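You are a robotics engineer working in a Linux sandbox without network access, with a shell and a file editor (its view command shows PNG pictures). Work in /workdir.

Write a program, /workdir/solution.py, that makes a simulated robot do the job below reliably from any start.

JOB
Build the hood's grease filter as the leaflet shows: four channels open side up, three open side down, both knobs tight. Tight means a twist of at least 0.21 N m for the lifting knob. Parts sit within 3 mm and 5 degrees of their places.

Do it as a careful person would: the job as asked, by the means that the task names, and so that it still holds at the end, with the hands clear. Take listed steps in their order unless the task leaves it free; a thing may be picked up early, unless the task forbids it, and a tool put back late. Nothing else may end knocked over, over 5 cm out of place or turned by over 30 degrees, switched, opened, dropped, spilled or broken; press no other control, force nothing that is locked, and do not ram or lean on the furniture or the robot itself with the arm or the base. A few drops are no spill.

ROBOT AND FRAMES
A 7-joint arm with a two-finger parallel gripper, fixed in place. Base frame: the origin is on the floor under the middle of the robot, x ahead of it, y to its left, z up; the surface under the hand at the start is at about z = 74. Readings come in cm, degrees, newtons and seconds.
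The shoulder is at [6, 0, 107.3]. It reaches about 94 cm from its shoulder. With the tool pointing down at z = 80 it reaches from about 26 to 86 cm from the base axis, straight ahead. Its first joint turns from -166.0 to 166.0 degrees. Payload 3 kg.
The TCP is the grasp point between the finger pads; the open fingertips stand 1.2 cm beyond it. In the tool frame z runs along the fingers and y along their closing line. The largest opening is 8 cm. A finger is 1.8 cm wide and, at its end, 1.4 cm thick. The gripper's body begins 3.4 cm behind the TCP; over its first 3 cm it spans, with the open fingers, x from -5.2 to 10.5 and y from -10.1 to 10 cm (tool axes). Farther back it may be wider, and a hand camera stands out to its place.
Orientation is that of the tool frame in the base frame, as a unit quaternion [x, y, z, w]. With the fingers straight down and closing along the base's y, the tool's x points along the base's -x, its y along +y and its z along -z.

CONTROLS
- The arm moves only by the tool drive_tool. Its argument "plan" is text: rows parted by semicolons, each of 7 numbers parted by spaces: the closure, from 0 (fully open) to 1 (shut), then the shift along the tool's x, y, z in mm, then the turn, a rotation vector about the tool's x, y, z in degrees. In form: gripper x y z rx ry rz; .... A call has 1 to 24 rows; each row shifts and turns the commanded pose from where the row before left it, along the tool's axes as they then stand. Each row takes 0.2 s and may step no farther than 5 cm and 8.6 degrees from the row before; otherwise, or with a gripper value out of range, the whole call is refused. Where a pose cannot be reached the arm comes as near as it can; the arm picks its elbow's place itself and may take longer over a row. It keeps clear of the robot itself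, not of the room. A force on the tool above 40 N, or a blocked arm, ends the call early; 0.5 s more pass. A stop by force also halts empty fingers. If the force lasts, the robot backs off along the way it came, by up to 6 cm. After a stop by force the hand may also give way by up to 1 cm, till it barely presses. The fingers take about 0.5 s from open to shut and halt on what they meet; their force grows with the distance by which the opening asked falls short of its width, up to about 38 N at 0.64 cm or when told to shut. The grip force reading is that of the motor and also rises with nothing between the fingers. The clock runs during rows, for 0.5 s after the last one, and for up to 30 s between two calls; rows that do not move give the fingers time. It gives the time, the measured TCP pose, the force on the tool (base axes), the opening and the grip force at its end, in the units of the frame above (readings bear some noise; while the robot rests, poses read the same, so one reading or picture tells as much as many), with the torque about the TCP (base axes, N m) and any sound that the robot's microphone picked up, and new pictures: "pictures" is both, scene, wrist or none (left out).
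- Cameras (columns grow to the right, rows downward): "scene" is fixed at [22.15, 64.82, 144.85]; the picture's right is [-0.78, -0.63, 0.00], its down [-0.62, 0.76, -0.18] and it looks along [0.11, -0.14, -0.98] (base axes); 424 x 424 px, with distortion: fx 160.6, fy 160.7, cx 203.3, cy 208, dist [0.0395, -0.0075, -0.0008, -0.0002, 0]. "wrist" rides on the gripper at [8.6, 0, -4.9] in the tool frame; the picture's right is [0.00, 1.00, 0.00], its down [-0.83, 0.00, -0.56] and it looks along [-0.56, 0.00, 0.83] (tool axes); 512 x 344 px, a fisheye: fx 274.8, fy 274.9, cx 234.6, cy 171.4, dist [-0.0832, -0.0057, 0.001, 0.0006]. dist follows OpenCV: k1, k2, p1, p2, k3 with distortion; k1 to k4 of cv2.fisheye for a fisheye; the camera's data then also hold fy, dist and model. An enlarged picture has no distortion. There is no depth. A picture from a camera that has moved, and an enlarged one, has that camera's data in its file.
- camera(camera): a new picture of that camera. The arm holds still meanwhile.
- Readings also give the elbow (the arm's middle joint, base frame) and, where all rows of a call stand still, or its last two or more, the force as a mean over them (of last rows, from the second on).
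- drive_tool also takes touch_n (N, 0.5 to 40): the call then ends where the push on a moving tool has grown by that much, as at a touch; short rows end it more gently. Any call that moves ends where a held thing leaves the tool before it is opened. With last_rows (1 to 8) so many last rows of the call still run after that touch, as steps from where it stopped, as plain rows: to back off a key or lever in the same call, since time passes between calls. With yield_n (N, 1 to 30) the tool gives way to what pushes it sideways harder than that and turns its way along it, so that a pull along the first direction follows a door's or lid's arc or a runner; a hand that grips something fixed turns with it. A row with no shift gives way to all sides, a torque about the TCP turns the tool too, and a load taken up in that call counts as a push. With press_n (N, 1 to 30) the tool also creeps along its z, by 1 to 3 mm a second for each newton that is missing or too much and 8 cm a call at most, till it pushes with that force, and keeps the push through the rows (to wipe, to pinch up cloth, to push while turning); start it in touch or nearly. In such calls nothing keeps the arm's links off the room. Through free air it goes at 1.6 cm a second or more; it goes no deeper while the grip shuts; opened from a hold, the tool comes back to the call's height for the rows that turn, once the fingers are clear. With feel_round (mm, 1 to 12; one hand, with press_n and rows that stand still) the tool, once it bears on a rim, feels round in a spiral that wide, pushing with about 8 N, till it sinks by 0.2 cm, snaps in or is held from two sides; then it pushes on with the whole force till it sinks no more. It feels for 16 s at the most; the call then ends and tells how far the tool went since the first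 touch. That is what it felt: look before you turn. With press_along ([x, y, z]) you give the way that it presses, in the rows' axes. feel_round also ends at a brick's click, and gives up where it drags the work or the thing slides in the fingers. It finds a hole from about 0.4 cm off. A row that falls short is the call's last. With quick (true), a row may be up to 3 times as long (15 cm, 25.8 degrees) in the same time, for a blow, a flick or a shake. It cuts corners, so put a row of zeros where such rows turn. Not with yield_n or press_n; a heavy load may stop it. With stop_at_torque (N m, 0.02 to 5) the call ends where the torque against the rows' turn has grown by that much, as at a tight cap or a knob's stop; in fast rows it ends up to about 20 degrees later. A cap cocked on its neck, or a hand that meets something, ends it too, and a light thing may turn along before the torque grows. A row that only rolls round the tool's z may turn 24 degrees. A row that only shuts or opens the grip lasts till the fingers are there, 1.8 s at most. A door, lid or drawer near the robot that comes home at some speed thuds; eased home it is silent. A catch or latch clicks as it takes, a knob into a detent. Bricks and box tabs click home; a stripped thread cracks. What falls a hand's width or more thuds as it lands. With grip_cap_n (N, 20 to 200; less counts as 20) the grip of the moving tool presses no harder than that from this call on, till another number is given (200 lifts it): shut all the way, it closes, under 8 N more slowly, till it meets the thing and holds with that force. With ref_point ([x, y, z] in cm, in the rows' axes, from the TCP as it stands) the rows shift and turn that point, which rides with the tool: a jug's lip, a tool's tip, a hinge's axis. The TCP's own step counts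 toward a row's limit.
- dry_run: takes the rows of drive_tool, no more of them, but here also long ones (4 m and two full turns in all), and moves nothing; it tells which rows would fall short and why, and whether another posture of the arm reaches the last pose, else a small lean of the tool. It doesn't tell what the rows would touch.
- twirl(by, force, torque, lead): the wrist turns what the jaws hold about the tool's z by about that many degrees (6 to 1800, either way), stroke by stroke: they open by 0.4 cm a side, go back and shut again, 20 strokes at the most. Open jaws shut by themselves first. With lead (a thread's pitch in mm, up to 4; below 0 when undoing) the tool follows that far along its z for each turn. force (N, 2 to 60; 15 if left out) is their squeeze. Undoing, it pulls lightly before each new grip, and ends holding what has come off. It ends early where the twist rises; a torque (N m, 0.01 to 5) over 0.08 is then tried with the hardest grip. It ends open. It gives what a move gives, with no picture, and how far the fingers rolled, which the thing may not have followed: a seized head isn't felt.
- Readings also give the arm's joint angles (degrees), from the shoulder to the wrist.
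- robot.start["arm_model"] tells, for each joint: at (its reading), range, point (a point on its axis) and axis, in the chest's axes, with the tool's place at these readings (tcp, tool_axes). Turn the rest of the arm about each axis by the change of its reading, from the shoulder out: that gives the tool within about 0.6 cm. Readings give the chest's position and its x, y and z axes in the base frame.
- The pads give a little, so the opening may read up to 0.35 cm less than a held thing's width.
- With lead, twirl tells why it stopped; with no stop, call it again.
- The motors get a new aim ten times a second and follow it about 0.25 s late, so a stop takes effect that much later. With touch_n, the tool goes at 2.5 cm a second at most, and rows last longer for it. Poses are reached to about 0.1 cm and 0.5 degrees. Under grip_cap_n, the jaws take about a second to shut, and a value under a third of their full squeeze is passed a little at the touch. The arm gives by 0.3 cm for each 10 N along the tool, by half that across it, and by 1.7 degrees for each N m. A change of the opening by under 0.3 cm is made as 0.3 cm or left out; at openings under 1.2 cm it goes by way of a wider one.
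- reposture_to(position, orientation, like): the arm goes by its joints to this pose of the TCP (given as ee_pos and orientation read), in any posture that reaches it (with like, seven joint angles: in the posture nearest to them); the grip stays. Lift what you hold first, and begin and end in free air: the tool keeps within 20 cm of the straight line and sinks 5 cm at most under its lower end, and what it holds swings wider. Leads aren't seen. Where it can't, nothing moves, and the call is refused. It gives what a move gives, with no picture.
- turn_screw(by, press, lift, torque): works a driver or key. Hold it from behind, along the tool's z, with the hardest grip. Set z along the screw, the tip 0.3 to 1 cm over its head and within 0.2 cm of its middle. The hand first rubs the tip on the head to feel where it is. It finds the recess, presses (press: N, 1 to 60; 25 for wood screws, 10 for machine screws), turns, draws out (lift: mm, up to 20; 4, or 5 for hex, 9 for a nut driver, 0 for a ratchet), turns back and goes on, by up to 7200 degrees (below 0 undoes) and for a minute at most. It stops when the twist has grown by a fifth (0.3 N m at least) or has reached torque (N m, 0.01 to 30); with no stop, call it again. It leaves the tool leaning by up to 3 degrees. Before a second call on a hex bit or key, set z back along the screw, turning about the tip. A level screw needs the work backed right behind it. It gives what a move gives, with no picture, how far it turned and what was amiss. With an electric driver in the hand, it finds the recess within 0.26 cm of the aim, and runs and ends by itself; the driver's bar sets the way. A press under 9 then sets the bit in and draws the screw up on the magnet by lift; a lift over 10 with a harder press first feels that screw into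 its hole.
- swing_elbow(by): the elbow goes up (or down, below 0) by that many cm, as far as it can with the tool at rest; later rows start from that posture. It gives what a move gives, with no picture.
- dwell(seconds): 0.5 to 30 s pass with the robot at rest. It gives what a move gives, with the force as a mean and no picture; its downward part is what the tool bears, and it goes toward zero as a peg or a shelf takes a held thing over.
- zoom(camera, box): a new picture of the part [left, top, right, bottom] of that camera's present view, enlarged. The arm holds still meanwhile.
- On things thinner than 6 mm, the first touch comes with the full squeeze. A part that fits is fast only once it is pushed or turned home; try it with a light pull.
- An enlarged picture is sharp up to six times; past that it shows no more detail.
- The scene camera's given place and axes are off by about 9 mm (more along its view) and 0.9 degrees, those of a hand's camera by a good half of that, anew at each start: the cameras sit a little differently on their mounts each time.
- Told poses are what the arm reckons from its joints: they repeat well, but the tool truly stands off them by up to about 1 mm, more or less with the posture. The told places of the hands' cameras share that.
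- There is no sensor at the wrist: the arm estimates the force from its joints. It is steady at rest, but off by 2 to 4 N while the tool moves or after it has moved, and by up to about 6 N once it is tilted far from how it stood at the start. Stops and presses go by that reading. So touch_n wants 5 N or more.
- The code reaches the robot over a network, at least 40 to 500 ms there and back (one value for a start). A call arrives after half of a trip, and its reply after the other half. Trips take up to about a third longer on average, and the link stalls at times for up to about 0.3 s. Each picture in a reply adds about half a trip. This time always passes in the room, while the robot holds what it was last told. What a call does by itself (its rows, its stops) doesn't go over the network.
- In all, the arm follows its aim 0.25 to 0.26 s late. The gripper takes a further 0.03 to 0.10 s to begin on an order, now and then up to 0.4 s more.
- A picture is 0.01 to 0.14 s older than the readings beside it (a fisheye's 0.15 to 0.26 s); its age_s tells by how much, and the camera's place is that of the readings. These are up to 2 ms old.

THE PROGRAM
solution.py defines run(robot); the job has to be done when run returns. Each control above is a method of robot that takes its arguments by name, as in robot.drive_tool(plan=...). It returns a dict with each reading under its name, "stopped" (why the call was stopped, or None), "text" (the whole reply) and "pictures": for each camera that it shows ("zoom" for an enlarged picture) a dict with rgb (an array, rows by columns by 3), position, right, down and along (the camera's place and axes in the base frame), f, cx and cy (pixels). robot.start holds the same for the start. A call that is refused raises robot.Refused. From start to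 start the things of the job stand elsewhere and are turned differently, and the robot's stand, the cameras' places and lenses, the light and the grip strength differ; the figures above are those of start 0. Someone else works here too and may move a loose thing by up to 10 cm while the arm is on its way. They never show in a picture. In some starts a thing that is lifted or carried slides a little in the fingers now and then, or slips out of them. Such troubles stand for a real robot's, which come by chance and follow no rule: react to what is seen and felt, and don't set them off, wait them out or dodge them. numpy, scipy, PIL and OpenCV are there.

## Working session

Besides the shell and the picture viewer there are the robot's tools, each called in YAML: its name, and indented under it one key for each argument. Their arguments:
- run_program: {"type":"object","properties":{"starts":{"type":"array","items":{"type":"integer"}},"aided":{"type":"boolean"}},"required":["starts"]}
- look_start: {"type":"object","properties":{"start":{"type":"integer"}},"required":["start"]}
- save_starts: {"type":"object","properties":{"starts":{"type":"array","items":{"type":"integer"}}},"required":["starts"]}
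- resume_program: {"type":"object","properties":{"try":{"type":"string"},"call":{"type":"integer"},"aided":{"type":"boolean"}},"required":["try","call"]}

Start 0 reads:
time_s: 0.0
ee_pos: [17.21, 34.51, 103.32]
orientation: [-0.001, 1.0, 0.0, 0.0]
wrist_force: [0.0, 0.0, 0.0]
moment: [0.0, 0.0, 0.0]
finger_gap: 8.01
grasp_force: 0.0
joint angles: [71.2, -30.5, 0.8, 154.6, 0.5, 55.9, 71.5]
elbow: [3.01, -8.41, 138.7]
chest position: [-0.01, -0.01, 107.31]
chest axes: [[1.0, 0.0, 0.0], [0.0, 1.0, 0.0], [0.0, 0.0, 1.0]]
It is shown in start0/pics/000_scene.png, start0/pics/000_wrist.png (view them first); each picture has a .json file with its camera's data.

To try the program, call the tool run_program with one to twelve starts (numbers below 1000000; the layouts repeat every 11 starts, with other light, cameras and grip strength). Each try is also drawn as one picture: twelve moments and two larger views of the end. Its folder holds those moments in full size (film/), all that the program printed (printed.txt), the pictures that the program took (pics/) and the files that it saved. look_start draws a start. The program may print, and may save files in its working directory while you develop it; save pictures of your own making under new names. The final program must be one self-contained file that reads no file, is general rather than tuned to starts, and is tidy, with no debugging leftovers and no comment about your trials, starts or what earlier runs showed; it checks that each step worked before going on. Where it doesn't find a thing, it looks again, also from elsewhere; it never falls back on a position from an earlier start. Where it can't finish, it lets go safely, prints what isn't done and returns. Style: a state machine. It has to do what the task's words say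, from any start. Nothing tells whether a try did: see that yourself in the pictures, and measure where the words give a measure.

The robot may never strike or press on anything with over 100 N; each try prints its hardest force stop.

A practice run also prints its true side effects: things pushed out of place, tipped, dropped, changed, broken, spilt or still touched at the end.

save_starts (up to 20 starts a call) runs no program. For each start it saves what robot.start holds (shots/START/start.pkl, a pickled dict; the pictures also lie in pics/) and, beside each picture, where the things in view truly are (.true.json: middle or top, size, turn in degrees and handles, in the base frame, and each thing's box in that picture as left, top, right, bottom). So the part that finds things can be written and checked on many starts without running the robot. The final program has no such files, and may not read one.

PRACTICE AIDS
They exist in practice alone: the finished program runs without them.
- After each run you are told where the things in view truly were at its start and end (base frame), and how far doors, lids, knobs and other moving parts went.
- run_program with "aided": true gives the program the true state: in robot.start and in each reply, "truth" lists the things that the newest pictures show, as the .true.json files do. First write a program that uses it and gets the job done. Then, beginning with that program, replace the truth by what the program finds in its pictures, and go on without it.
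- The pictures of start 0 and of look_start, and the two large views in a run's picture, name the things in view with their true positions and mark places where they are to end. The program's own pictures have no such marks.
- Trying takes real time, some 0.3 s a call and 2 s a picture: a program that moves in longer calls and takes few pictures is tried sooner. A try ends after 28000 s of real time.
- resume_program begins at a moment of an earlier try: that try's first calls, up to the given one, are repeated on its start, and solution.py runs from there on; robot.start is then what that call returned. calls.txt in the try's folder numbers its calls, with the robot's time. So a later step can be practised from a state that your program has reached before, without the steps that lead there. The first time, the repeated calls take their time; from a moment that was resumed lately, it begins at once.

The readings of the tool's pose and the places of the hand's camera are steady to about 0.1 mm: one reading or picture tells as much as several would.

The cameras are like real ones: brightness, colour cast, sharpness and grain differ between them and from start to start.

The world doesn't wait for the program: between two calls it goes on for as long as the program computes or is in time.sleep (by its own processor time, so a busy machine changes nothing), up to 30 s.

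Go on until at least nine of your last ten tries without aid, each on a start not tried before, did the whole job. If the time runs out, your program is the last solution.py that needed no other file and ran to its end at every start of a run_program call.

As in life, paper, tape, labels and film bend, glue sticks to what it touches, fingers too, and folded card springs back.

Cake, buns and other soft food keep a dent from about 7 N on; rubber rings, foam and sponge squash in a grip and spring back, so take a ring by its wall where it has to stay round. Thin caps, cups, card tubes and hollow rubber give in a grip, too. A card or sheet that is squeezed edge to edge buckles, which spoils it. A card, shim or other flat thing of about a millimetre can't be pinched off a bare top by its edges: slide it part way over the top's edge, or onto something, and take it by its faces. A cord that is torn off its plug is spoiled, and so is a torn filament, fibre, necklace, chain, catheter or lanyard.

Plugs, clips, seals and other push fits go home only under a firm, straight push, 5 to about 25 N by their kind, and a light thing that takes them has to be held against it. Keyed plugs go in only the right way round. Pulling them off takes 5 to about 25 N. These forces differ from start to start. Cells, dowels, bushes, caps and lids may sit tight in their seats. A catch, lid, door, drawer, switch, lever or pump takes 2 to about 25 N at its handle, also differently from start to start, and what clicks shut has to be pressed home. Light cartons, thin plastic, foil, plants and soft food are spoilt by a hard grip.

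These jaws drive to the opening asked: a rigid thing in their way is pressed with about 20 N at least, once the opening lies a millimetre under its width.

```bash
cd /workdir; ls -laR . | head -50; cat start0/pics/*.json; nproc; python3 -c "import cv2, scipy, numpy; print(cv2.__version__, scipy.__version__, numpy.__version__)"
```

```text
.:
total 16
drwxr-xr-x  4 agent agent 4096 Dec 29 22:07 .
drwxr-xr-x 22 root  root  4096 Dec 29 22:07 ..
drwxr-xr-x  2 agent agent 4096 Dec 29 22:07 pics
drwxr-xr-x  3 agent agent 4096 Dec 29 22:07 start0

./pics:
total 8
drwxr-xr-x 2 agent agent 4096 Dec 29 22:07 .
drwxr-xr-x 4 agent agent 4096 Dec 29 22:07 ..

./start0:
total 12
drwxr-xr-x 3 agent agent 4096 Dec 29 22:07 .
drwxr-xr-x 4 agent agent 4096 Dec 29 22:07 ..
drwxr-xr-x 2 agent agent 4096 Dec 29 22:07 pics

./start0/pics:
total 580
drwxr-xr-x 2 agent agent   4096 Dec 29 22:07 .
drwxr-xr-x 3 agent agent   4096 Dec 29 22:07 ..
-rw-r--r-- 1 agent agent    275 Jan  1  1970 000_scene.json
-rw-r--r-- 1 agent agent 272230 Jan  1  1970 000_scene.png
-rw-r--r-- 1 agent agent    268 Jan  1  1970 000_wrist.json
-rw-r--r-- 1 agent agent 300772 Jan  1  1970 000_wrist.png
{"position": [22.15, 64.82, 144.85], "right": [-0.7768, -0.6298, 0.0], "down": [-0.6194, 0.7641, -0.1802], "along": [0.1135, -0.14, -0.9836], "f": 160.6, "cx": 203.3, "cy": 208.0, "fy": 160.7, "dist": [0.0395, -0.0075, -0.0008, -0.0002, 0], "model": "radial", "age_s": 0.082}{"position": [8.64, 34.54, 108.16], "right": [-0.0018, 1.0, 0.0002], "down": [0.8267, 0.0014, 0.5626], "along": [0.5626, 0.0012, -0.8267], "f": 274.8, "cx": 234.6, "cy": 171.4, "fy": 274.9, "dist": [-0.0832, -0.0057, 0.001, 0.0006], "model": "fisheye", "age_s": 0.216}2
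4.12.0 1.16.1 2.3.5
```

View /workdir/start0/pics/000_scene.png

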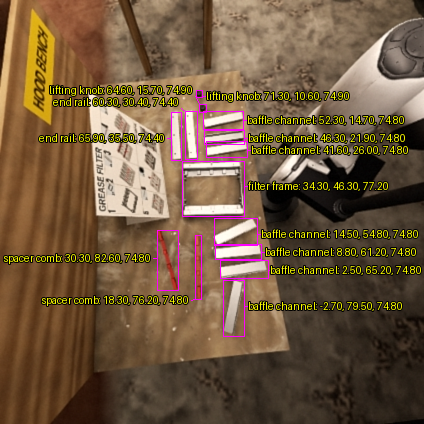

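View /workdir/start0/pics/000_wrist.png

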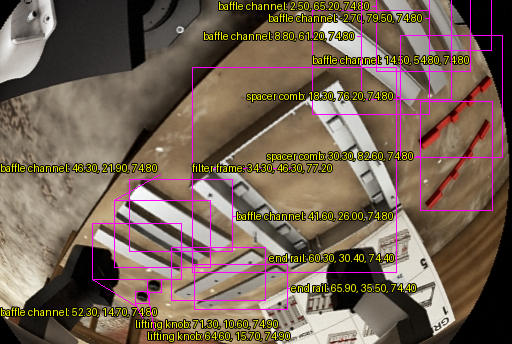

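save_starts:
  starts: [0,1,2,3,4,5,6,7,8,9,10]

```text
shots/0: start.pkl, pics/000_scene.true.json, pics/000_wrist.true.json
shots/1: start.pkl, pics/000_scene.true.json, pics/000_wrist.true.json
shots/2: start.pkl, pics/000_scene.true.json, pics/000_wrist.true.json
shots/3: start.pkl, 
shots/4: start.pkl, 
shots/5: start.pkl, 
shots/6: start.pkl, pics/000_scene.true.json, pics/000_wrist.true.json
shots/7: start.pkl, 
shots/8: start.pkl, 
shots/9: start.pkl, pics/000_scene.true.json, pics/000_wrist.true.json
shots/10: start.pkl, 
```

look_start:
  start: 1

```text
time_s: 0.0
ee_pos: [49.15, 23.81, 102.99]
orientation: [0.0, 1.0, 0.0, 0.0]
wrist_force: [0.0, 0.0, 0.0]
moment: [0.0, 0.0, 0.0]
finger_gap: 8.0
grasp_force: 0.1
joint angles: [28.7, -6.5, 0.1, 132.6, 0.0, 53.9, 28.8]
elbow: [10.0, 2.19, 139.61]
chest position: [0.0, -0.0, 107.29]
chest axes: [[1.0, 0.0004, 0.0], [-0.0004, 1.0, 0.0], [0.0, 0.0, 1.0]]
pictures: runs/002_start1/pics/000_scene.png, runs/002_start1/pics/000_wrist.png
```

```bash
cd /workdir; find shots runs -type f | sort | head -100; cat shots/0/pics/000_scene.true.json; echo; python3 -c "
import pickle
d=pickle.load(open('shots/0/start.pkl','rb'))
for k,v in d.items():
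    if k=='pictures':
        for c,p in v.items(): print(c,{a:(b if a!='rgb' else b.shape) for a,b in p.items()})
    else: print(k,repr(v))
"
```

```text
runs/002_start1/pics/000_scene.json
runs/002_start1/pics/000_scene.png
runs/002_start1/pics/000_wrist.json
runs/002_start1/pics/000_wrist.png
shots/0/pics/000_scene.json
shots/0/pics/000_scene.png
shots/0/pics/000_scene.true.json
shots/0/pics/000_wrist.json
shots/0/pics/000_wrist.png
shots/0/pics/000_wrist.true.json
shots/0/start.pkl
shots/1/pics/000_scene.json
shots/1/pics/000_scene.png
shots/1/pics/000_scene.true.json
shots/1/pics/000_wrist.json
shots/1/pics/000_wrist.png
shots/1/pics/000_wrist.true.json
shots/1/start.pkl
shots/10/pics/000_scene.json
shots/10/pics/000_scene.png
shots/10/pics/000_wrist.json
shots/10/pics/000_wrist.png
shots/10/start.pkl
shots/2/pics/000_scene.json
shots/2/pics/000_scene.png
shots/2/pics/000_scene.true.json
shots/2/pics/000_wrist.json
shots/2/pics/000_wrist.png
shots/2/pics/000_wrist.true.json
shots/2/start.pkl
shots/3/pics/000_scene.json
shots/3/pics/000_scene.png
shots/3/pics/000_wrist.json
shots/3/pics/000_wrist.png
shots/3/start.pkl
shots/4/pics/000_scene.json
shots/4/pics/000_scene.png
shots/4/pics/000_wrist.json
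shots/4/pics/000_wrist.png
shots/4/start.pkl
shots/5/pics/000_scene.json
shots/5/pics/000_scene.png
shots/5/pics/000_wrist.json
shots/5/pics/000_wrist.png
shots/5/start.pkl
shots/6/pics/000_scene.json
shots/6/pics/000_scene.png
shots/6/pics/000_scene.true.json
shots/6/pics/000_wrist.json
shots/6/pics/000_wrist.png
shots/6/pics/000_wrist.true.json
shots/6/start.pkl
shots/7/pics/000_scene.json
shots/7/pics/000_scene.png
shots/7/pics/000_wrist.json
shots/7/pics/000_wrist.png
shots/7/start.pkl
shots/8/pics/000_scene.json
shots/8/pics/000_scene.png
shots/8/pics/000_wrist.json
shots/8/pics/000_wrist.png
shots/8/start.pkl
shots/9/pics/000_scene.json
shots/9/pics/000_scene.png
shots/9/pics/000_scene.true.json
shots/9/pics/000_wrist.json
shots/9/pics/000_wrist.png
shots/9/pics/000_wrist.true.json
shots/9/start.pkl
{"time_s": 0.0, "things": [{"name": "filter frame", "centre": [34.3, 46.3, 77.2], "size": [26.2, 23.8, 6.5], "yaw": -140.0, "tilt": 0, "foot_top_z": [74.0, 80.5], "box": [182, 161, 244, 216]}, {"name": "baffle channel", "centre": [14.5, 54.8, 74.8], "size": [4.0, 19.1, 1.6], "yaw": -26.0, "tilt": 0, "foot_top_z": [74.0, 75.6], "box": [214, 218, 257, 245]}, {"name": "baffle channel", "centre": [46.3, 21.9, 74.8], "size": [4.0, 19.1, 1.6], "yaw": -44.0, "tilt": 0, "foot_top_z": [74.0, 75.6], "box": [204, 130, 244, 144]}, {"name": "baffle channel", "centre": [2.5, 65.2, 74.8], "size": [4.0, 19.1, 1.6], "yaw": -42.0, "tilt": 0, "foot_top_z": [74.0, 75.6], "box": [220, 260, 268, 278]}, {"name": "baffle channel", "centre": [-2.7, 79.5, 74.8], "size": [4.0, 19.1, 1.6], "yaw": 24.0, "tilt": 0, "foot_top_z": [74.0, 75.6], "box": [223, 280, 244, 336]}, {"name": "baffle channel", "centre": [41.6, 26.0, 74.8], "size": [4.0, 19.1, 1.6], "yaw": 138.0, "tilt": 180, "foot_top_z": [74.0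, 75.6], "box": [206, 141, 247, 157]}, {"name": "baffle channel", "centre": [8.8, 61.2, 74.8], "size": [4.0, 19.1, 1.6], "yaw": 135.0, "tilt": 180, "foot_top_z": [74.0, 75.6], "box": [215, 244, 261, 259]}, {"name": "baffle channel", "centre": [52.3, 14.7, 74.8], "size": [4.0, 19.1, 1.6], "yaw": 141.0, "tilt": 180, "foot_top_z": [74.0, 75.6], "box": [203, 111, 243, 129]}, {"name": "spacer comb", "centre": [18.3, 76.2, 74.8], "size": [25.4, 1.4, 1.7], "yaw": -49.0, "tilt": 0, "foot_top_z": [74.0, 75.7], "box": [195, 235, 201, 299]}, {"name": "end rail", "centre": [60.3, 30.4, 74.4], "size": [25.4, 3.6, 0.9], "yaw": -46.0, "tilt": 0, "foot_top_z": [74.0, 74.9], "box": [185, 111, 197, 159]}, {"name": "spacer comb", "centre": [30.3, 82.6, 74.8], "size": [25.4, 1.4, 1.7], "yaw": 148.0, "tilt": 0, "foot_top_z": [74.0, 75.7], "box": [157, 230, 178, 290]}, {"name": "end rail", "centre": [65.9, 35.5, 74.4], "size": [25.4, 3.6, 0.9], "yaw": -47.0, "tilt": 0, "foot_top_z": [74.0, 74.9], "box": [171, 112, 181, 160]}, {"name": "lifting knob", "centre": [71.3, 10.6, 74.9], "size": [3.0, 3.0, 1.8], "yaw": 57.0, "tilt": 0, "foot_top_z": [74.0, 75.8], "box": [196, 90, 202, 97]}, {"name": "lifting knob", "centre": [64.6, 15.7, 74.9], "size": [3.0, 3.0, 1.8], "yaw": -148.0, "tilt": 0, "foot_top_z": [74.0, 75.8], "box": [199, 104, 206, 112]}]}
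stopped None
text 'time_s: 0.0\nee_pos: [17.21, 34.51, 103.32]\norientation: [-0.001, 1.0, 0.0, 0.0]\nwrist_force: [0.0, 0.0, 0.0]\nmoment: [0.0, 0.0, 0.0]\nfinger_gap: 8.01\ngrasp_force: 0.0\njoint angles: [71.2, -30.5, 0.8, 154.6, 0.5, 55.9, 71.5]\nelbow: [3.01, -8.41, 138.7]\nchest position: [-0.01, -0.01, 107.31]\nchest axes: [[1.0, 0.0, 0.0], [0.0, 1.0, 0.0], [0.0, 0.0, 1.0]]'
time_s 0.0
ee_pos [17.21, 34.51, 103.32]
orientation [-0.001, 1.0, 0.0, 0.0]
wrist_force [0.0, 0.0, 0.0]
moment [0.0, 0.0, 0.0]
finger_gap 8.01
grasp_force 0.0
joint angles [71.2, -30.5, 0.8, 154.6, 0.5, 55.9, 71.5]
elbow [3.01, -8.41, 138.7]
chest position [-0.01, -0.01, 107.31]
chest axes [[1.0, 0.0, 0.0], [0.0, 1.0, 0.0], [0.0, 0.0, 1.0]]
scene {'position': array([ 22.15,  64.82, 144.85]), 'right': array([-0.7768, -0.6298,  0.    ]), 'down': array([-0.6194,  0.7641, -0.1802]), 'along': array([ 0.1135, -0.14  , -0.9836]), 'f': 160.6, 'cx': 203.3, 'cy': 208.0, 'fy': 160.7, 'dist': array([ 0.0395, -0.0075, -0.0008, -0.0002,  0.    ]), 'model': 'radial', 'age_s': 0.082, 'rgb': (424, 424, 3)}
wrist {'position': array([  8.64,  34.54, 108.16]), 'right': array([-1.8e-03,  1.0e+00,  2.0e-04]), 'down': array([0.8267, 0.0014, 0.5626]), 'along': array([ 0.5626,  0.0012, -0.8267]), 'f': 274.8, 'cx': 234.6, 'cy': 171.4, 'fy': 274.9, 'dist': array([-0.0832, -0.0057,  0.001 ,  0.0006]), 'model': 'fisheye', 'age_s': 0.216, 'rgb': (344, 512, 3)}
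arm_model {'at': [71.19, -30.5, 0.79, 154.61, 0.49, 55.93, 71.51], 'range': [[-164.0, 164.0], [-99.0, 99.0], [-164.0, 164.0], [6.0, 174.0], [-164.0, 164.0], [-33.0, 179.0], [-209.0, 119.0]], 'point': [[6.0, 0.0, 0.0], [6.0, 0.0, 0.0], [0.83, -15.18, 27.23], [3.01, -8.42, 31.41], [14.44, 26.16, 16.71], [14.44, 26.16, 16.71], [17.21, 34.51, 6.0]], 'axis': [[0.0, 0.0, 1.0], [-0.9466, 0.3224, 0.0], [-0.1636, -0.4804, 0.8616], [-0.9504, 0.3111, -0.007], [0.2613, 0.7857, -0.5608], [-0.9489, 0.3156, 0.0], [-0.0003, -0.0007, -1.0]], 'slides': [False, False, False, False, False, False, False], 'tcp': [17.21, 34.5, -4.0], 'tool_axes': [[-1.0, -0.0017, 0.0003], [-0.0017, 1.0, -0.0007], [-0.0003, -0.0007, -1.0]]}
```

View /workdir/runs/002_start1/pics/000_scene.png

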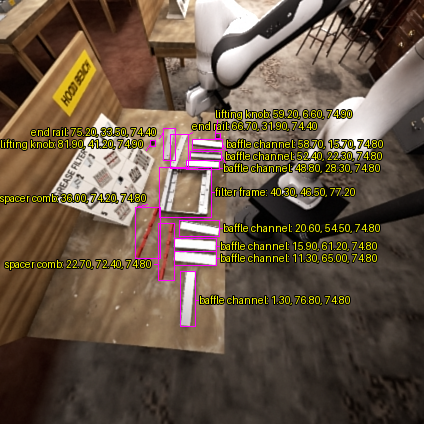

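View /workdir/runs/002_start1/pics/000_wrist.png

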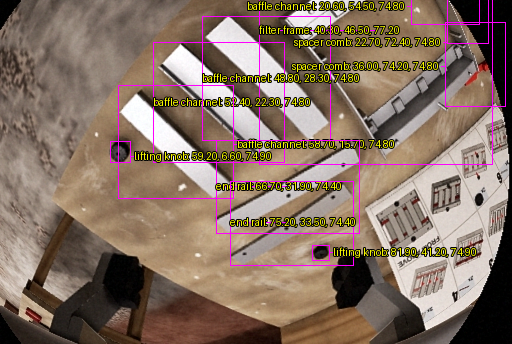

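```bash
cd /workdir; mkdir -p tmp; cat > tmp/mont.py <<'E'
import pickle, numpy as np, cv2
S=[];W=[]
for i in range(11):
    d=pickle.load(open(f'shots/{i}/start.pkl','rb'))
    s=d['pictures']['scene']; w=d['pictures']['wrist']
    print(i,d['ee_pos'],d['orientation'],d['joint angles'],d['chest position'])
    print('   ',s['position'],s['along'],s['f'],s['rgb'].shape,s.get('model'),s.get('dist'))
    print('   ',w['position']-d['ee_pos'],w['along'],w['f'],w['cx'],w['cy'],w['rgb'].shape,w.get('model'),w.get('dist'))
    S.append(s['rgb']);W.append(w['rgb'])
def mont(L,n):
    h=max(a.shape[0] for a in L);w=max(a.shape[1] for a in L)
    R=(len(L)+n-1)//n
    M=np.zeros((R*h,n*w,3),np.uint8)
    for i,a in enumerate(L):
        M[i//n*h:i//n*h+a.shape[0],i%n*w:i%n*w+a.shape[1]]=a
    return M
cv2.imwrite('tmp/scenes.png',mont(S,4)[...,::-1]);cv2.imwrite('tmp/wrists.png',mont(W,3)[...,::-1])
E
python3 tmp/mont.py
```

```text
0 [17.21, 34.51, 103.32] [-0.001, 1.0, 0.0, 0.0] [71.2, -30.5, 0.8, 154.6, 0.5, 55.9, 71.5] [-0.01, -0.01, 107.31]
    [ 22.15  64.82 144.85] [ 0.1135 -0.14   -0.9836] 160.6 (424, 424, 3) radial [ 0.0395 -0.0075 -0.0008 -0.0002  0.    ]
    [-8.57  0.03  4.84] [ 0.5626  0.0012 -0.8267] 274.8 234.6 171.4 (344, 512, 3) fisheye [-0.0832 -0.0057  0.001   0.0006]
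1 [49.15, 23.81, 102.99] [0.0, 1.0, 0.0, 0.0] [28.7, -6.5, 0.1, 132.6, 0.0, 53.9, 28.8] [0.0, -0.0, 107.29]
    [  5.37  64.69 144.92] [ 0.2845 -0.2423 -0.9276] 145.1 (424, 424, 3) radial [ 0.0395 -0.0075 -0.0008 -0.0002  0.    ]
    [-8.48 -0.03  4.81] [ 5.610e-01 -3.000e-04 -8.278e-01] 274.8 234.6 171.4 (344, 512, 3) fisheye [-0.0832 -0.0057  0.001   0.0006]
2 [48.96, 4.88, 106.09] [0.0, 1.0, 0.0, 0.0] [6.3, -19.2, 0.2, 140.8, 0.1, 58.4, 6.5] [-0.01, -0.0, 107.3]
    [ 22.14  49.41 144.98] [ 0.1033 -0.4609 -0.8814] 176.2 (424, 424, 3) radial [ 0.0395 -0.0075 -0.0008 -0.0002  0.    ]
    [-8.54  0.    4.79] [ 5.629e-01 -4.000e-04 -8.265e-01] 274.8 234.6 171.4 (344, 512, 3) fisheye [-0.0832 -0.0057  0.001   0.0006]
3 [44.02, 20.44, 103.64] [0.0, 1.0, 0.0, 0.0] [26.9, -17.6, 1.3, 143.1, 0.5, 54.5, 27.8] [-0.0, 0.01, 107.28]
    [ 22.    64.58 144.95] [-0.006  -0.3279 -0.9447] 166.1 (424, 424, 3) radial [ 0.0395 -0.0075 -0.0008 -0.0002  0.    ]
    [-8.65  0.06  4.85] [ 5.624e-01  3.000e-04 -8.269e-01] 274.8 234.6 171.4 (344, 512, 3) fisheye [-0.0832 -0.0057  0.001   0.0006]
4 [39.18, 30.61, 105.66] [-0.001, 1.0, 0.0, 0.0] [42.6, -15.5, 0.1, 137.9, 0.0, 57.6, 42.6] [-0.02, 0.01, 107.31]
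    [ 39.96 -48.99 145.32] [-0.0327  0.7889 -0.6136] 207.2 (424, 424, 3) radial [ 0.0395 -0.0075 -0.0008 -0.0002  0.    ]
    [-8.55 -0.02  4.83] [ 0.5635  0.0013 -0.8261] 274.8 234.6 171.4 (344, 512, 3) fisheye [-0.0832 -0.0057  0.001   0.0006]
5 [35.17, 42.38, 99.42] [0.0, 1.0, 0.0, 0.0] [55.5, -0.1, -0.1, 130.8, 0.0, 49.3, 55.5] [0.0, -0.02, 107.31]
    [ 39.99 -49.23 145.08] [-0.0077  0.6027 -0.7979] 177.2 (424, 424, 3) radial [ 0.0395 -0.0075 -0.0008 -0.0002  0.    ]
    [-8.66  0.07  4.84] [ 5.634e-01 -1.000e-04 -8.261e-01] 274.8 234.6 171.4 (344, 512, 3) fisheye [-0.0832 -0.0057  0.001   0.0006]
6 [43.77, 33.97, 108.25] [0.0, 1.0, 0.0, 0.0] [41.6, -7.2, 0.4, 125.2, 0.0, 62.0, 42.0] [-0.0, 0.0, 107.3]
    [ 40.04 -49.2  145.15] [ 0.0276  0.624  -0.7809] 181.6 (424, 424, 3) radial [ 0.0395 -0.0075 -0.0008 -0.0002  0.    ]
    [-8.66  0.04  4.84] [ 0.5635 -0.0013 -0.8261] 274.8 234.6 171.4 (344, 512, 3) fisheye [-0.0832 -0.0057  0.001   0.0006]
7 [13.79, 41.61, 107.22] [-0.001, 1.0, 0.0, 0.0] [77.9, -21.6, 1.4, 141.2, 0.6, 60.4, 78.8] [-0.0, -0.02, 107.3]
    [ 39.61  64.34 129.08] [-0.3017 -0.5216 -0.7981] 169.5 (424, 424, 3) radial [ 0.0395 -0.0075 -0.0008 -0.0002  0.    ]
    [-8.52 -0.01  4.84] [ 0.5618  0.0024 -0.8273] 274.8 234.6 171.4 (344, 512, 3) fisheye [-0.0832 -0.0057  0.001   0.0006]
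8 [45.15, 19.34, 106.41] [0.0, 1.0, 0.0, 0.0] [25.9, -18.6, 0.4, 139.7, 0.1, 58.9, 26.2] [-0.02, 0.01, 107.31]
    [ 22.49  64.35 129.12] [ 0.3841 -0.5109 -0.7691] 158.5 (424, 424, 3) radial [ 0.0395 -0.0075 -0.0008 -0.0002  0.    ]
    [-8.6   0.08  4.83] [ 0.5615 -0.001  -0.8275] 274.8 234.6 171.4 (344, 512, 3) fisheye [-0.0832 -0.0057  0.001   0.0006]
9 [37.45, -3.16, 108.99] [0.0, 1.0, 0.002, -0.002] [4.5, -44.3, -9.1, 154.7, -6.5, 69.7, 0.3] [0.0, 0.01, 107.31]
    [ 22.47  49.68 128.96] [ 0.368  -0.2488 -0.8959] 145.1 (424, 424, 3) radial [ 0.0395 -0.0075 -0.0008 -0.0002  0.    ]
    [-8.61 -0.11  4.88] [ 0.5583  0.0032 -0.8296] 274.8 234.6 171.4 (344, 512, 3) fisheye [-0.0832 -0.0057  0.001   0.0006]
10 [41.76, 15.33, 100.56] [0.0, 1.0, 0.0, 0.0] [21.1, -22.8, 2.2, 152.8, 1.1, 50.0, 22.3] [-0.01, -0.0, 107.3]
    [ 39.69  64.53 144.95] [-0.2421 -0.3657 -0.8987] 222.9 (424, 424, 3) radial [ 0.0395 -0.0075 -0.0008 -0.0002  0.    ]
    [-8.52 -0.04  4.82] [ 5.614e-01  3.000e-04 -8.276e-01] 274.8 234.6 171.4 (344, 512, 3) fisheye [-0.0832 -0.0057  0.001   0.0006]
```

View /workdir/tmp/scenes.png

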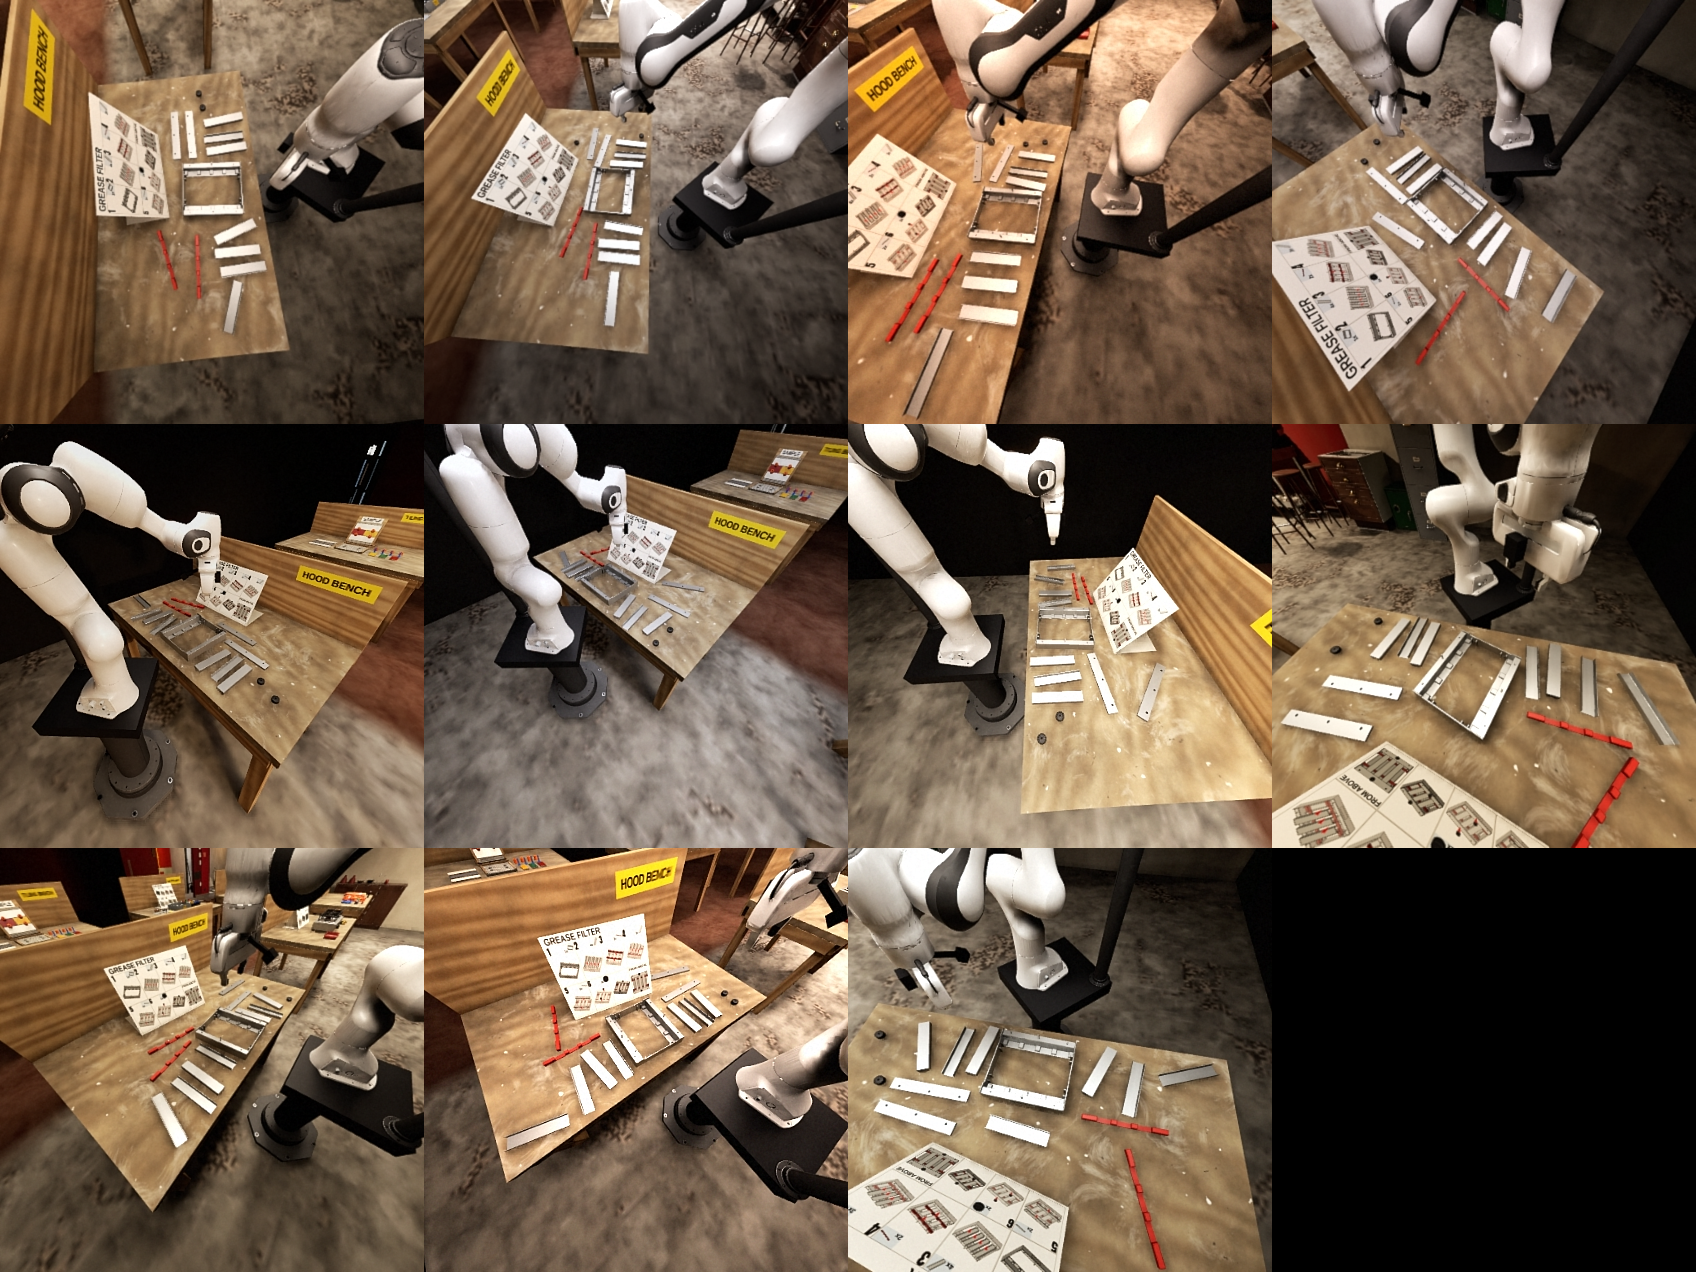

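View /workdir/tmp/wrists.png

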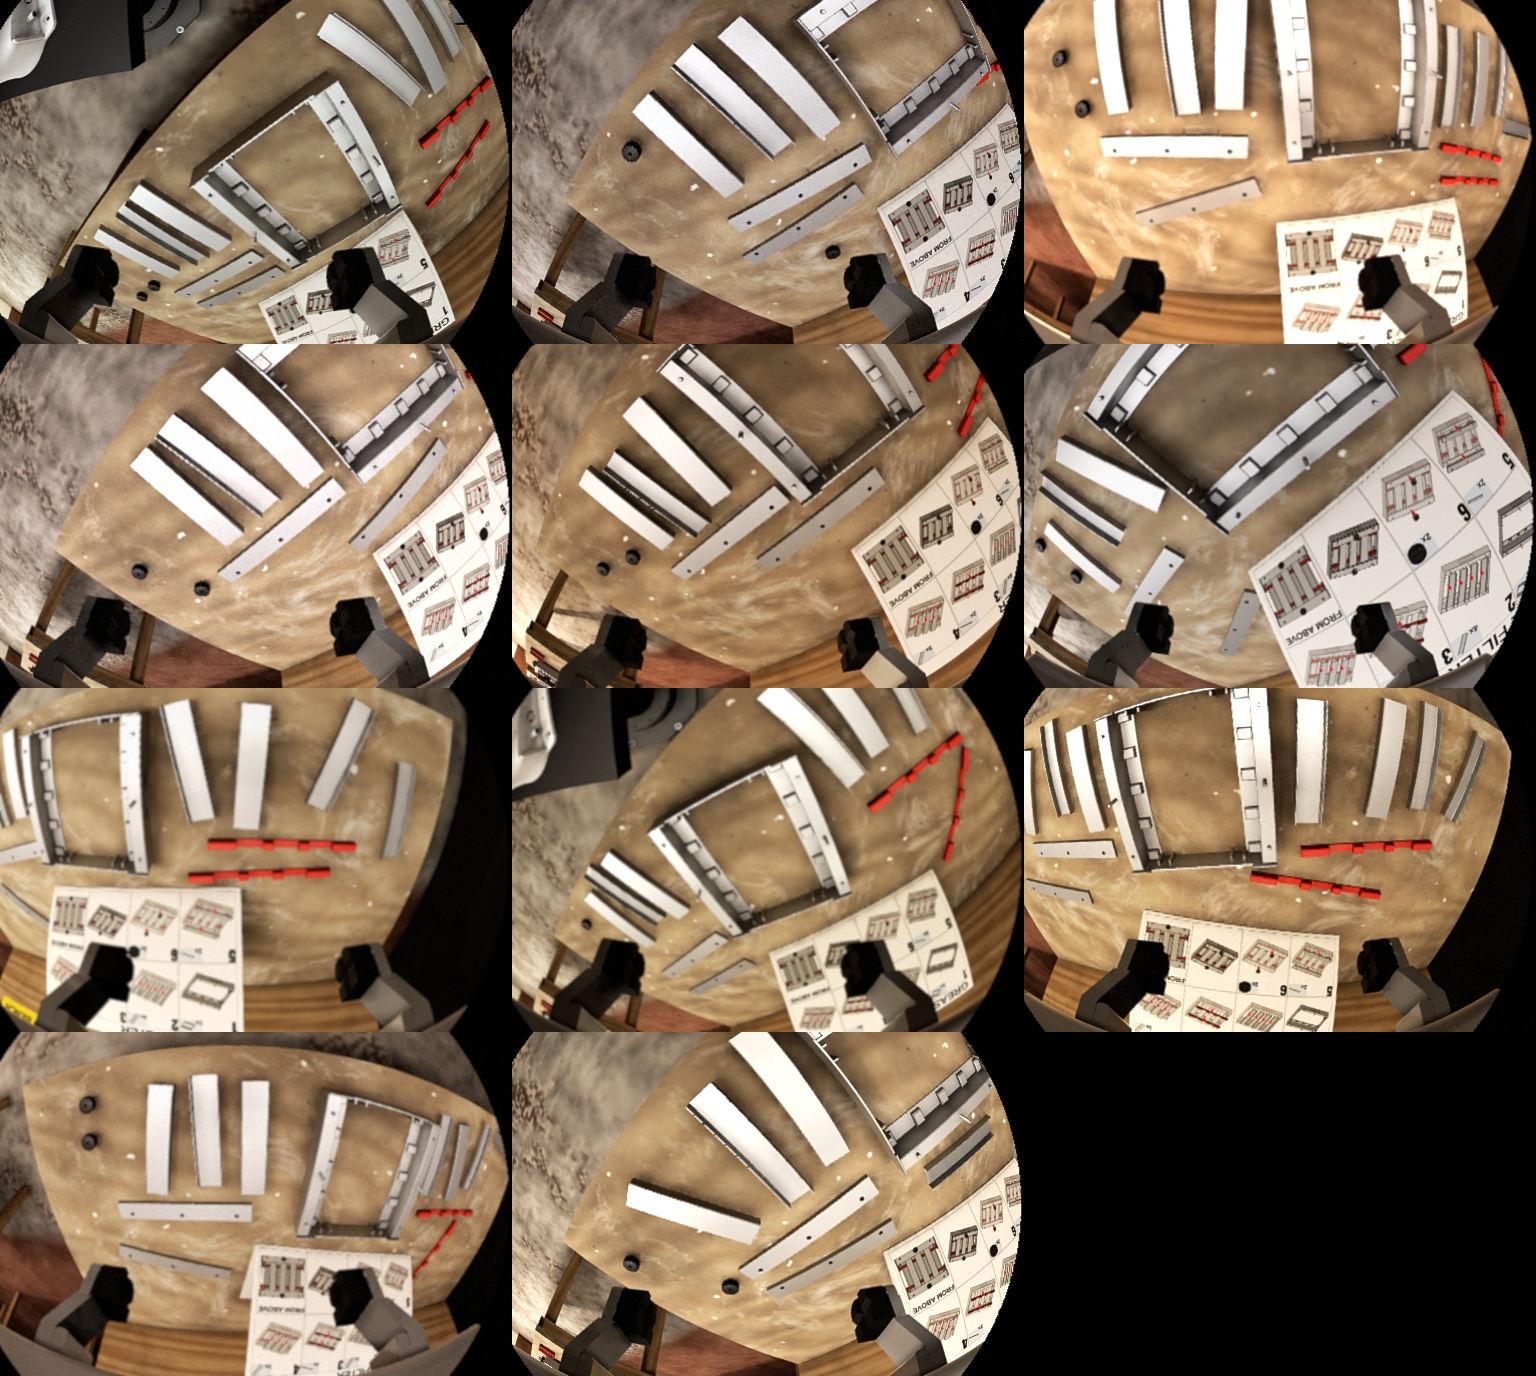

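```bash
cd /workdir; cat > solution.py <<'E'
import numpy as np
def run(robot):
    print(robot.start.keys())
    for box in ([105,55,240,175],[110,65,175,130],[165,55,230,120],[120,110,185,175],[170,100,235,165],[175,145,265,220]):
        r=robot.zoom(camera='scene',box=box)
        p=r['pictures']['zoom']
        print({a:(b if a!='rgb' else b.shape) for a,b in p.items()}, r['text'])
    for box in ([290,50,440,215],[130,30,290,190],[100,160,260,260],[50,50,130,130],[220,205,420,344]):
        r=robot.zoom(camera='wrist',box=box)
        p=r['pictures']['zoom']
        print({a:(b if a!='rgb' else b.shape) for a,b in p.items()}, r['text'])
E
```

```text
(no output)
```

run_program:
  starts: [9]
  aided: true

```text
start 9: the program ran to its end; ended at 1 s after 11 calls; force stops 0; side effects: none; picture: runs/003_start9/film.png
truly, at the start (base frame, cm): filter frame middle [49.5, 20.8, 77.2], turned 176.0 degrees; baffle channel middle [45.0, 37.7, 74.8], turned -92.0 degrees; baffle channel middle [44.2, -7.5, 74.8], turned -88.0 degrees; baffle channel middle [42.4, 55.2, 74.8], turned -100.0 degrees; baffle channel middle [37.4, 73.1, 74.8], turned 166.0 degrees; baffle channel middle [45.0, -0.2, 74.8], turned 91.0 degrees; baffle channel middle [45.2, 46.3, 74.8], turned 98.0 degrees; baffle channel middle [45.1, -15.3, 74.8], turned 82.0 degrees; spacer comb middle [59.0, 50.5, 74.8], turned -90.0 degrees; end rail middle [58.9, -12.7, 74.4], turned -90.0 degrees; spacer comb middle [73.9, 52.0, 74.8], turned 163.0 degrees; end rail middle [73.2, -16.3, 74.4], turned -105.0 degrees; lifting knob middle [44.1, -28.4, 74.9], turned 179.0 degrees; lifting knob middle [37.2, -27.5, 74.9], turned 101.0 degrees
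truly, at the end (base frame, cm): filter frame middle [49.5, 20.8, 77.2], turned 176.0 degrees; baffle channel middle [45.0, 37.7, 74.8], turned -92.0 degrees; baffle channel middle [44.2, -7.5, 74.8], turned -88.0 degrees; baffle channel middle [42.4, 55.2, 74.8], turned -100.0 degrees; baffle channel middle [37.4, 73.1, 74.8], turned 166.0 degrees; baffle channel middle [45.0, -0.2, 74.8], turned 91.0 degrees; baffle channel middle [45.2, 46.3, 74.8], turned 98.0 degrees; baffle channel middle [45.1, -15.3, 74.8], turned 82.0 degrees; spacer comb middle [59.0, 50.5, 74.8], turned -90.0 degrees; end rail middle [58.9, -12.7, 74.4], turned -90.0 degrees; spacer comb middle [73.9, 52.0, 74.8], turned 163.0 degrees; end rail middle [73.2, -16.3, 74.4], turned -105.0 degrees; lifting knob middle [44.1, -28.4, 74.9], turned 179.0 degrees; lifting knob middle [37.2, -27.5, 74.9], turned 101.0 degrees
, 'age_s': 0.047, 'rgb': (424, 424, 3)} 6.63 times; it has an f, cx and cy of its own
{'position': array([ 22.47,  49.68, 128.96]), 'right': array([-0.5602, -0.8284,  0.    ]), 'down': array([-0.7422,  0.5019, -0.4442]), 'along': array([ 0.368 , -0.2488, -0.8959]), 'f': 959.4, 'cx': 542.7, 'cy': 637.0, 'age_s': 0.047, 'rgb': (424, 424, 3)} 6.61 times; it has an f, cx and cy of its own
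{'position': array([ 22.47,  49.68, 128.96]), 'right': array([-0.5602, -0.8284,  0.    ]), 'down': array([-0.7422,  0.5019, -0.4442]), 'along': array([ 0.368 , -0.2488, -0.8959]), 'f': 952.1, 'cx': 217.3, 'cy': 698.3, 'age_s': 0.047, 'rgb': (424, 424, 3)} 6.56 times; it has an f, cx and cy of its own
{'position': array([ 22.47,  49.68, 128.96]), 'right': array([-0.5602, -0.8284,  0.    ]), 'down': array([-0.7422,  0.5019, -0.4442]), 'along': array([ 0.368 , -0.2488, -0.8959]), 'f': 687.6, 'cx': 133.6, 'cy': 331.4, 'age_s': 0.036, 'rgb': (424, 424, 3)} 4.74 times; it has an f, cx and cy of its own
{'position': array([ 28.84,  -3.27, 113.87]), 'right': array([3.0e-04, 1.0e+00, 4.2e-03]), 'down': array([ 0.8296, -0.0026,  0.5584]), 'along': array([ 0.5584,  0.0033, -0.8296]), 'f': 526.0, 'cx': -108.9, 'cy': 381.9, 'age_s': 0.242, 'rgb': (512, 512, 3)} 1.91 times; it has an f, cx and cy of its own
{'position': array([ 28.84,  -3.27, 113.87]), 'right': array([3.0e-04, 1.0e+00, 4.2e-03]), 'down': array([ 0.8296, -0.0026,  0.5584]), 'along': array([ 0.5584,  0.0033, -0.8296]), 'f': 728.6, 'cx': 340.9, 'cy': 459.1, 'age_s': 0.218, 'rgb': (512, 512, 3)} 2.65 times; it has an f, cx and cy of its own
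{'position': array([ 28.84,  -3.27, 113.87]), 'right': array([3.0e-04, 1.0e+00, 4.2e-03]), 'down': array([ 0.8296, -0.0026,  0.5583]), 'along': array([ 0.5583,  0.0033, -0.8296]), 'f': 759.0, 'cx': 438.3, 'cy': 129.0, 'age_s': 0.217, 'rgb': (512, 512, 3)} 2.76 times; it has an f, cx and cy of its own
{'position': array([ 28.84,  -3.27, 113.87]), 'right': array([3.0e-04, 1.0e+00, 4.2e-03]), 'down': array([ 0.8296, -0.0026,  0.5583]), 'along': array([ 0.5583,  0.0033, -0.8296]), 'f': 917.6, 'cx': 888.2, 'cy': 622.4, 'age_s': 0.217, 'rgb': (512, 512, 3)} 3.34 times; it has an f, cx and cy of its own
{'position': array([ 28.84,  -3.27, 113.87]), 'right': array([3.0e-04, 1.0e+00, 4.2e-03]), 'down': array([ 0.8296, -0.0026,  0.5583]), 'along': array([ 0.5583,  0.0033, -0.8296]), 'f': 414.3, 'cx': 26.5, 'cy': 4.5, 'age_s': 0.217, 'rgb': (512, 512, 3)} 1.51 times; it has an f, cx and cy of its own
```

```bash
cd /workdir; ls -R runs/003_start9; cat > tmp/m.py <<'E'
import sys, cv2, numpy as np
# usage: m.py out ncols scale files...
out=sys.argv[1]; n=int(sys.argv[2]); sc=float(sys.argv[3])
L=[cv2.imread(f) for f in sys.argv[4:]]
L=[cv2.resize(a,None,fx=sc,fy=sc,interpolation=cv2.INTER_CUBIC if sc>1 else cv2.INTER_AREA) for a in L]
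h=max(a.shape[0] for a in L);w=max(a.shape[1] for a in L)
R=(len(L)+n-1)//n
M=np.zeros((R*h,n*w,3),np.uint8)
for i,a in enumerate(L):
    M[i//n*h:i//n*h+a.shape[0],i%n*w:i%n*w+a.shape[1]]=a
cv2.imwrite(out,M)
E
python3 tmp/m.py tmp/a.png 2 1.8 runs/003_start9/pics/00[2-5]*.png; python3 tmp/m.py tmp/b.png 3 1.1 runs/003_start9/pics/00[6-9]*.png runs/003_start9/pics/01*.png
```

```text
runs/003_start9:
calls.txt
film
film.png
pics
printed.txt
solution.py

runs/003_start9/film:
00_0s.png
01_0s.png
02_0s.png
03_0s.png
04_0s.png
05_0s.png
06_1s.png
07_1s.png
08_1s.png
09_1s.png
10_1s.png
11_1s.png

runs/003_start9/pics:
000_scene.json
000_scene.png
000_wrist.json
000_wrist.png
001_zoom.json
001_zoom.png
002_zoom.json
002_zoom.png
003_zoom.json
003_zoom.png
004_zoom.json
004_zoom.png
005_zoom.json
005_zoom.png
006_zoom.json
006_zoom.png
007_zoom.json
007_zoom.png
008_zoom.json
008_zoom.png
009_zoom.json
009_zoom.png
010_zoom.json
010_zoom.png
011_zoom.json
011_zoom.png
```

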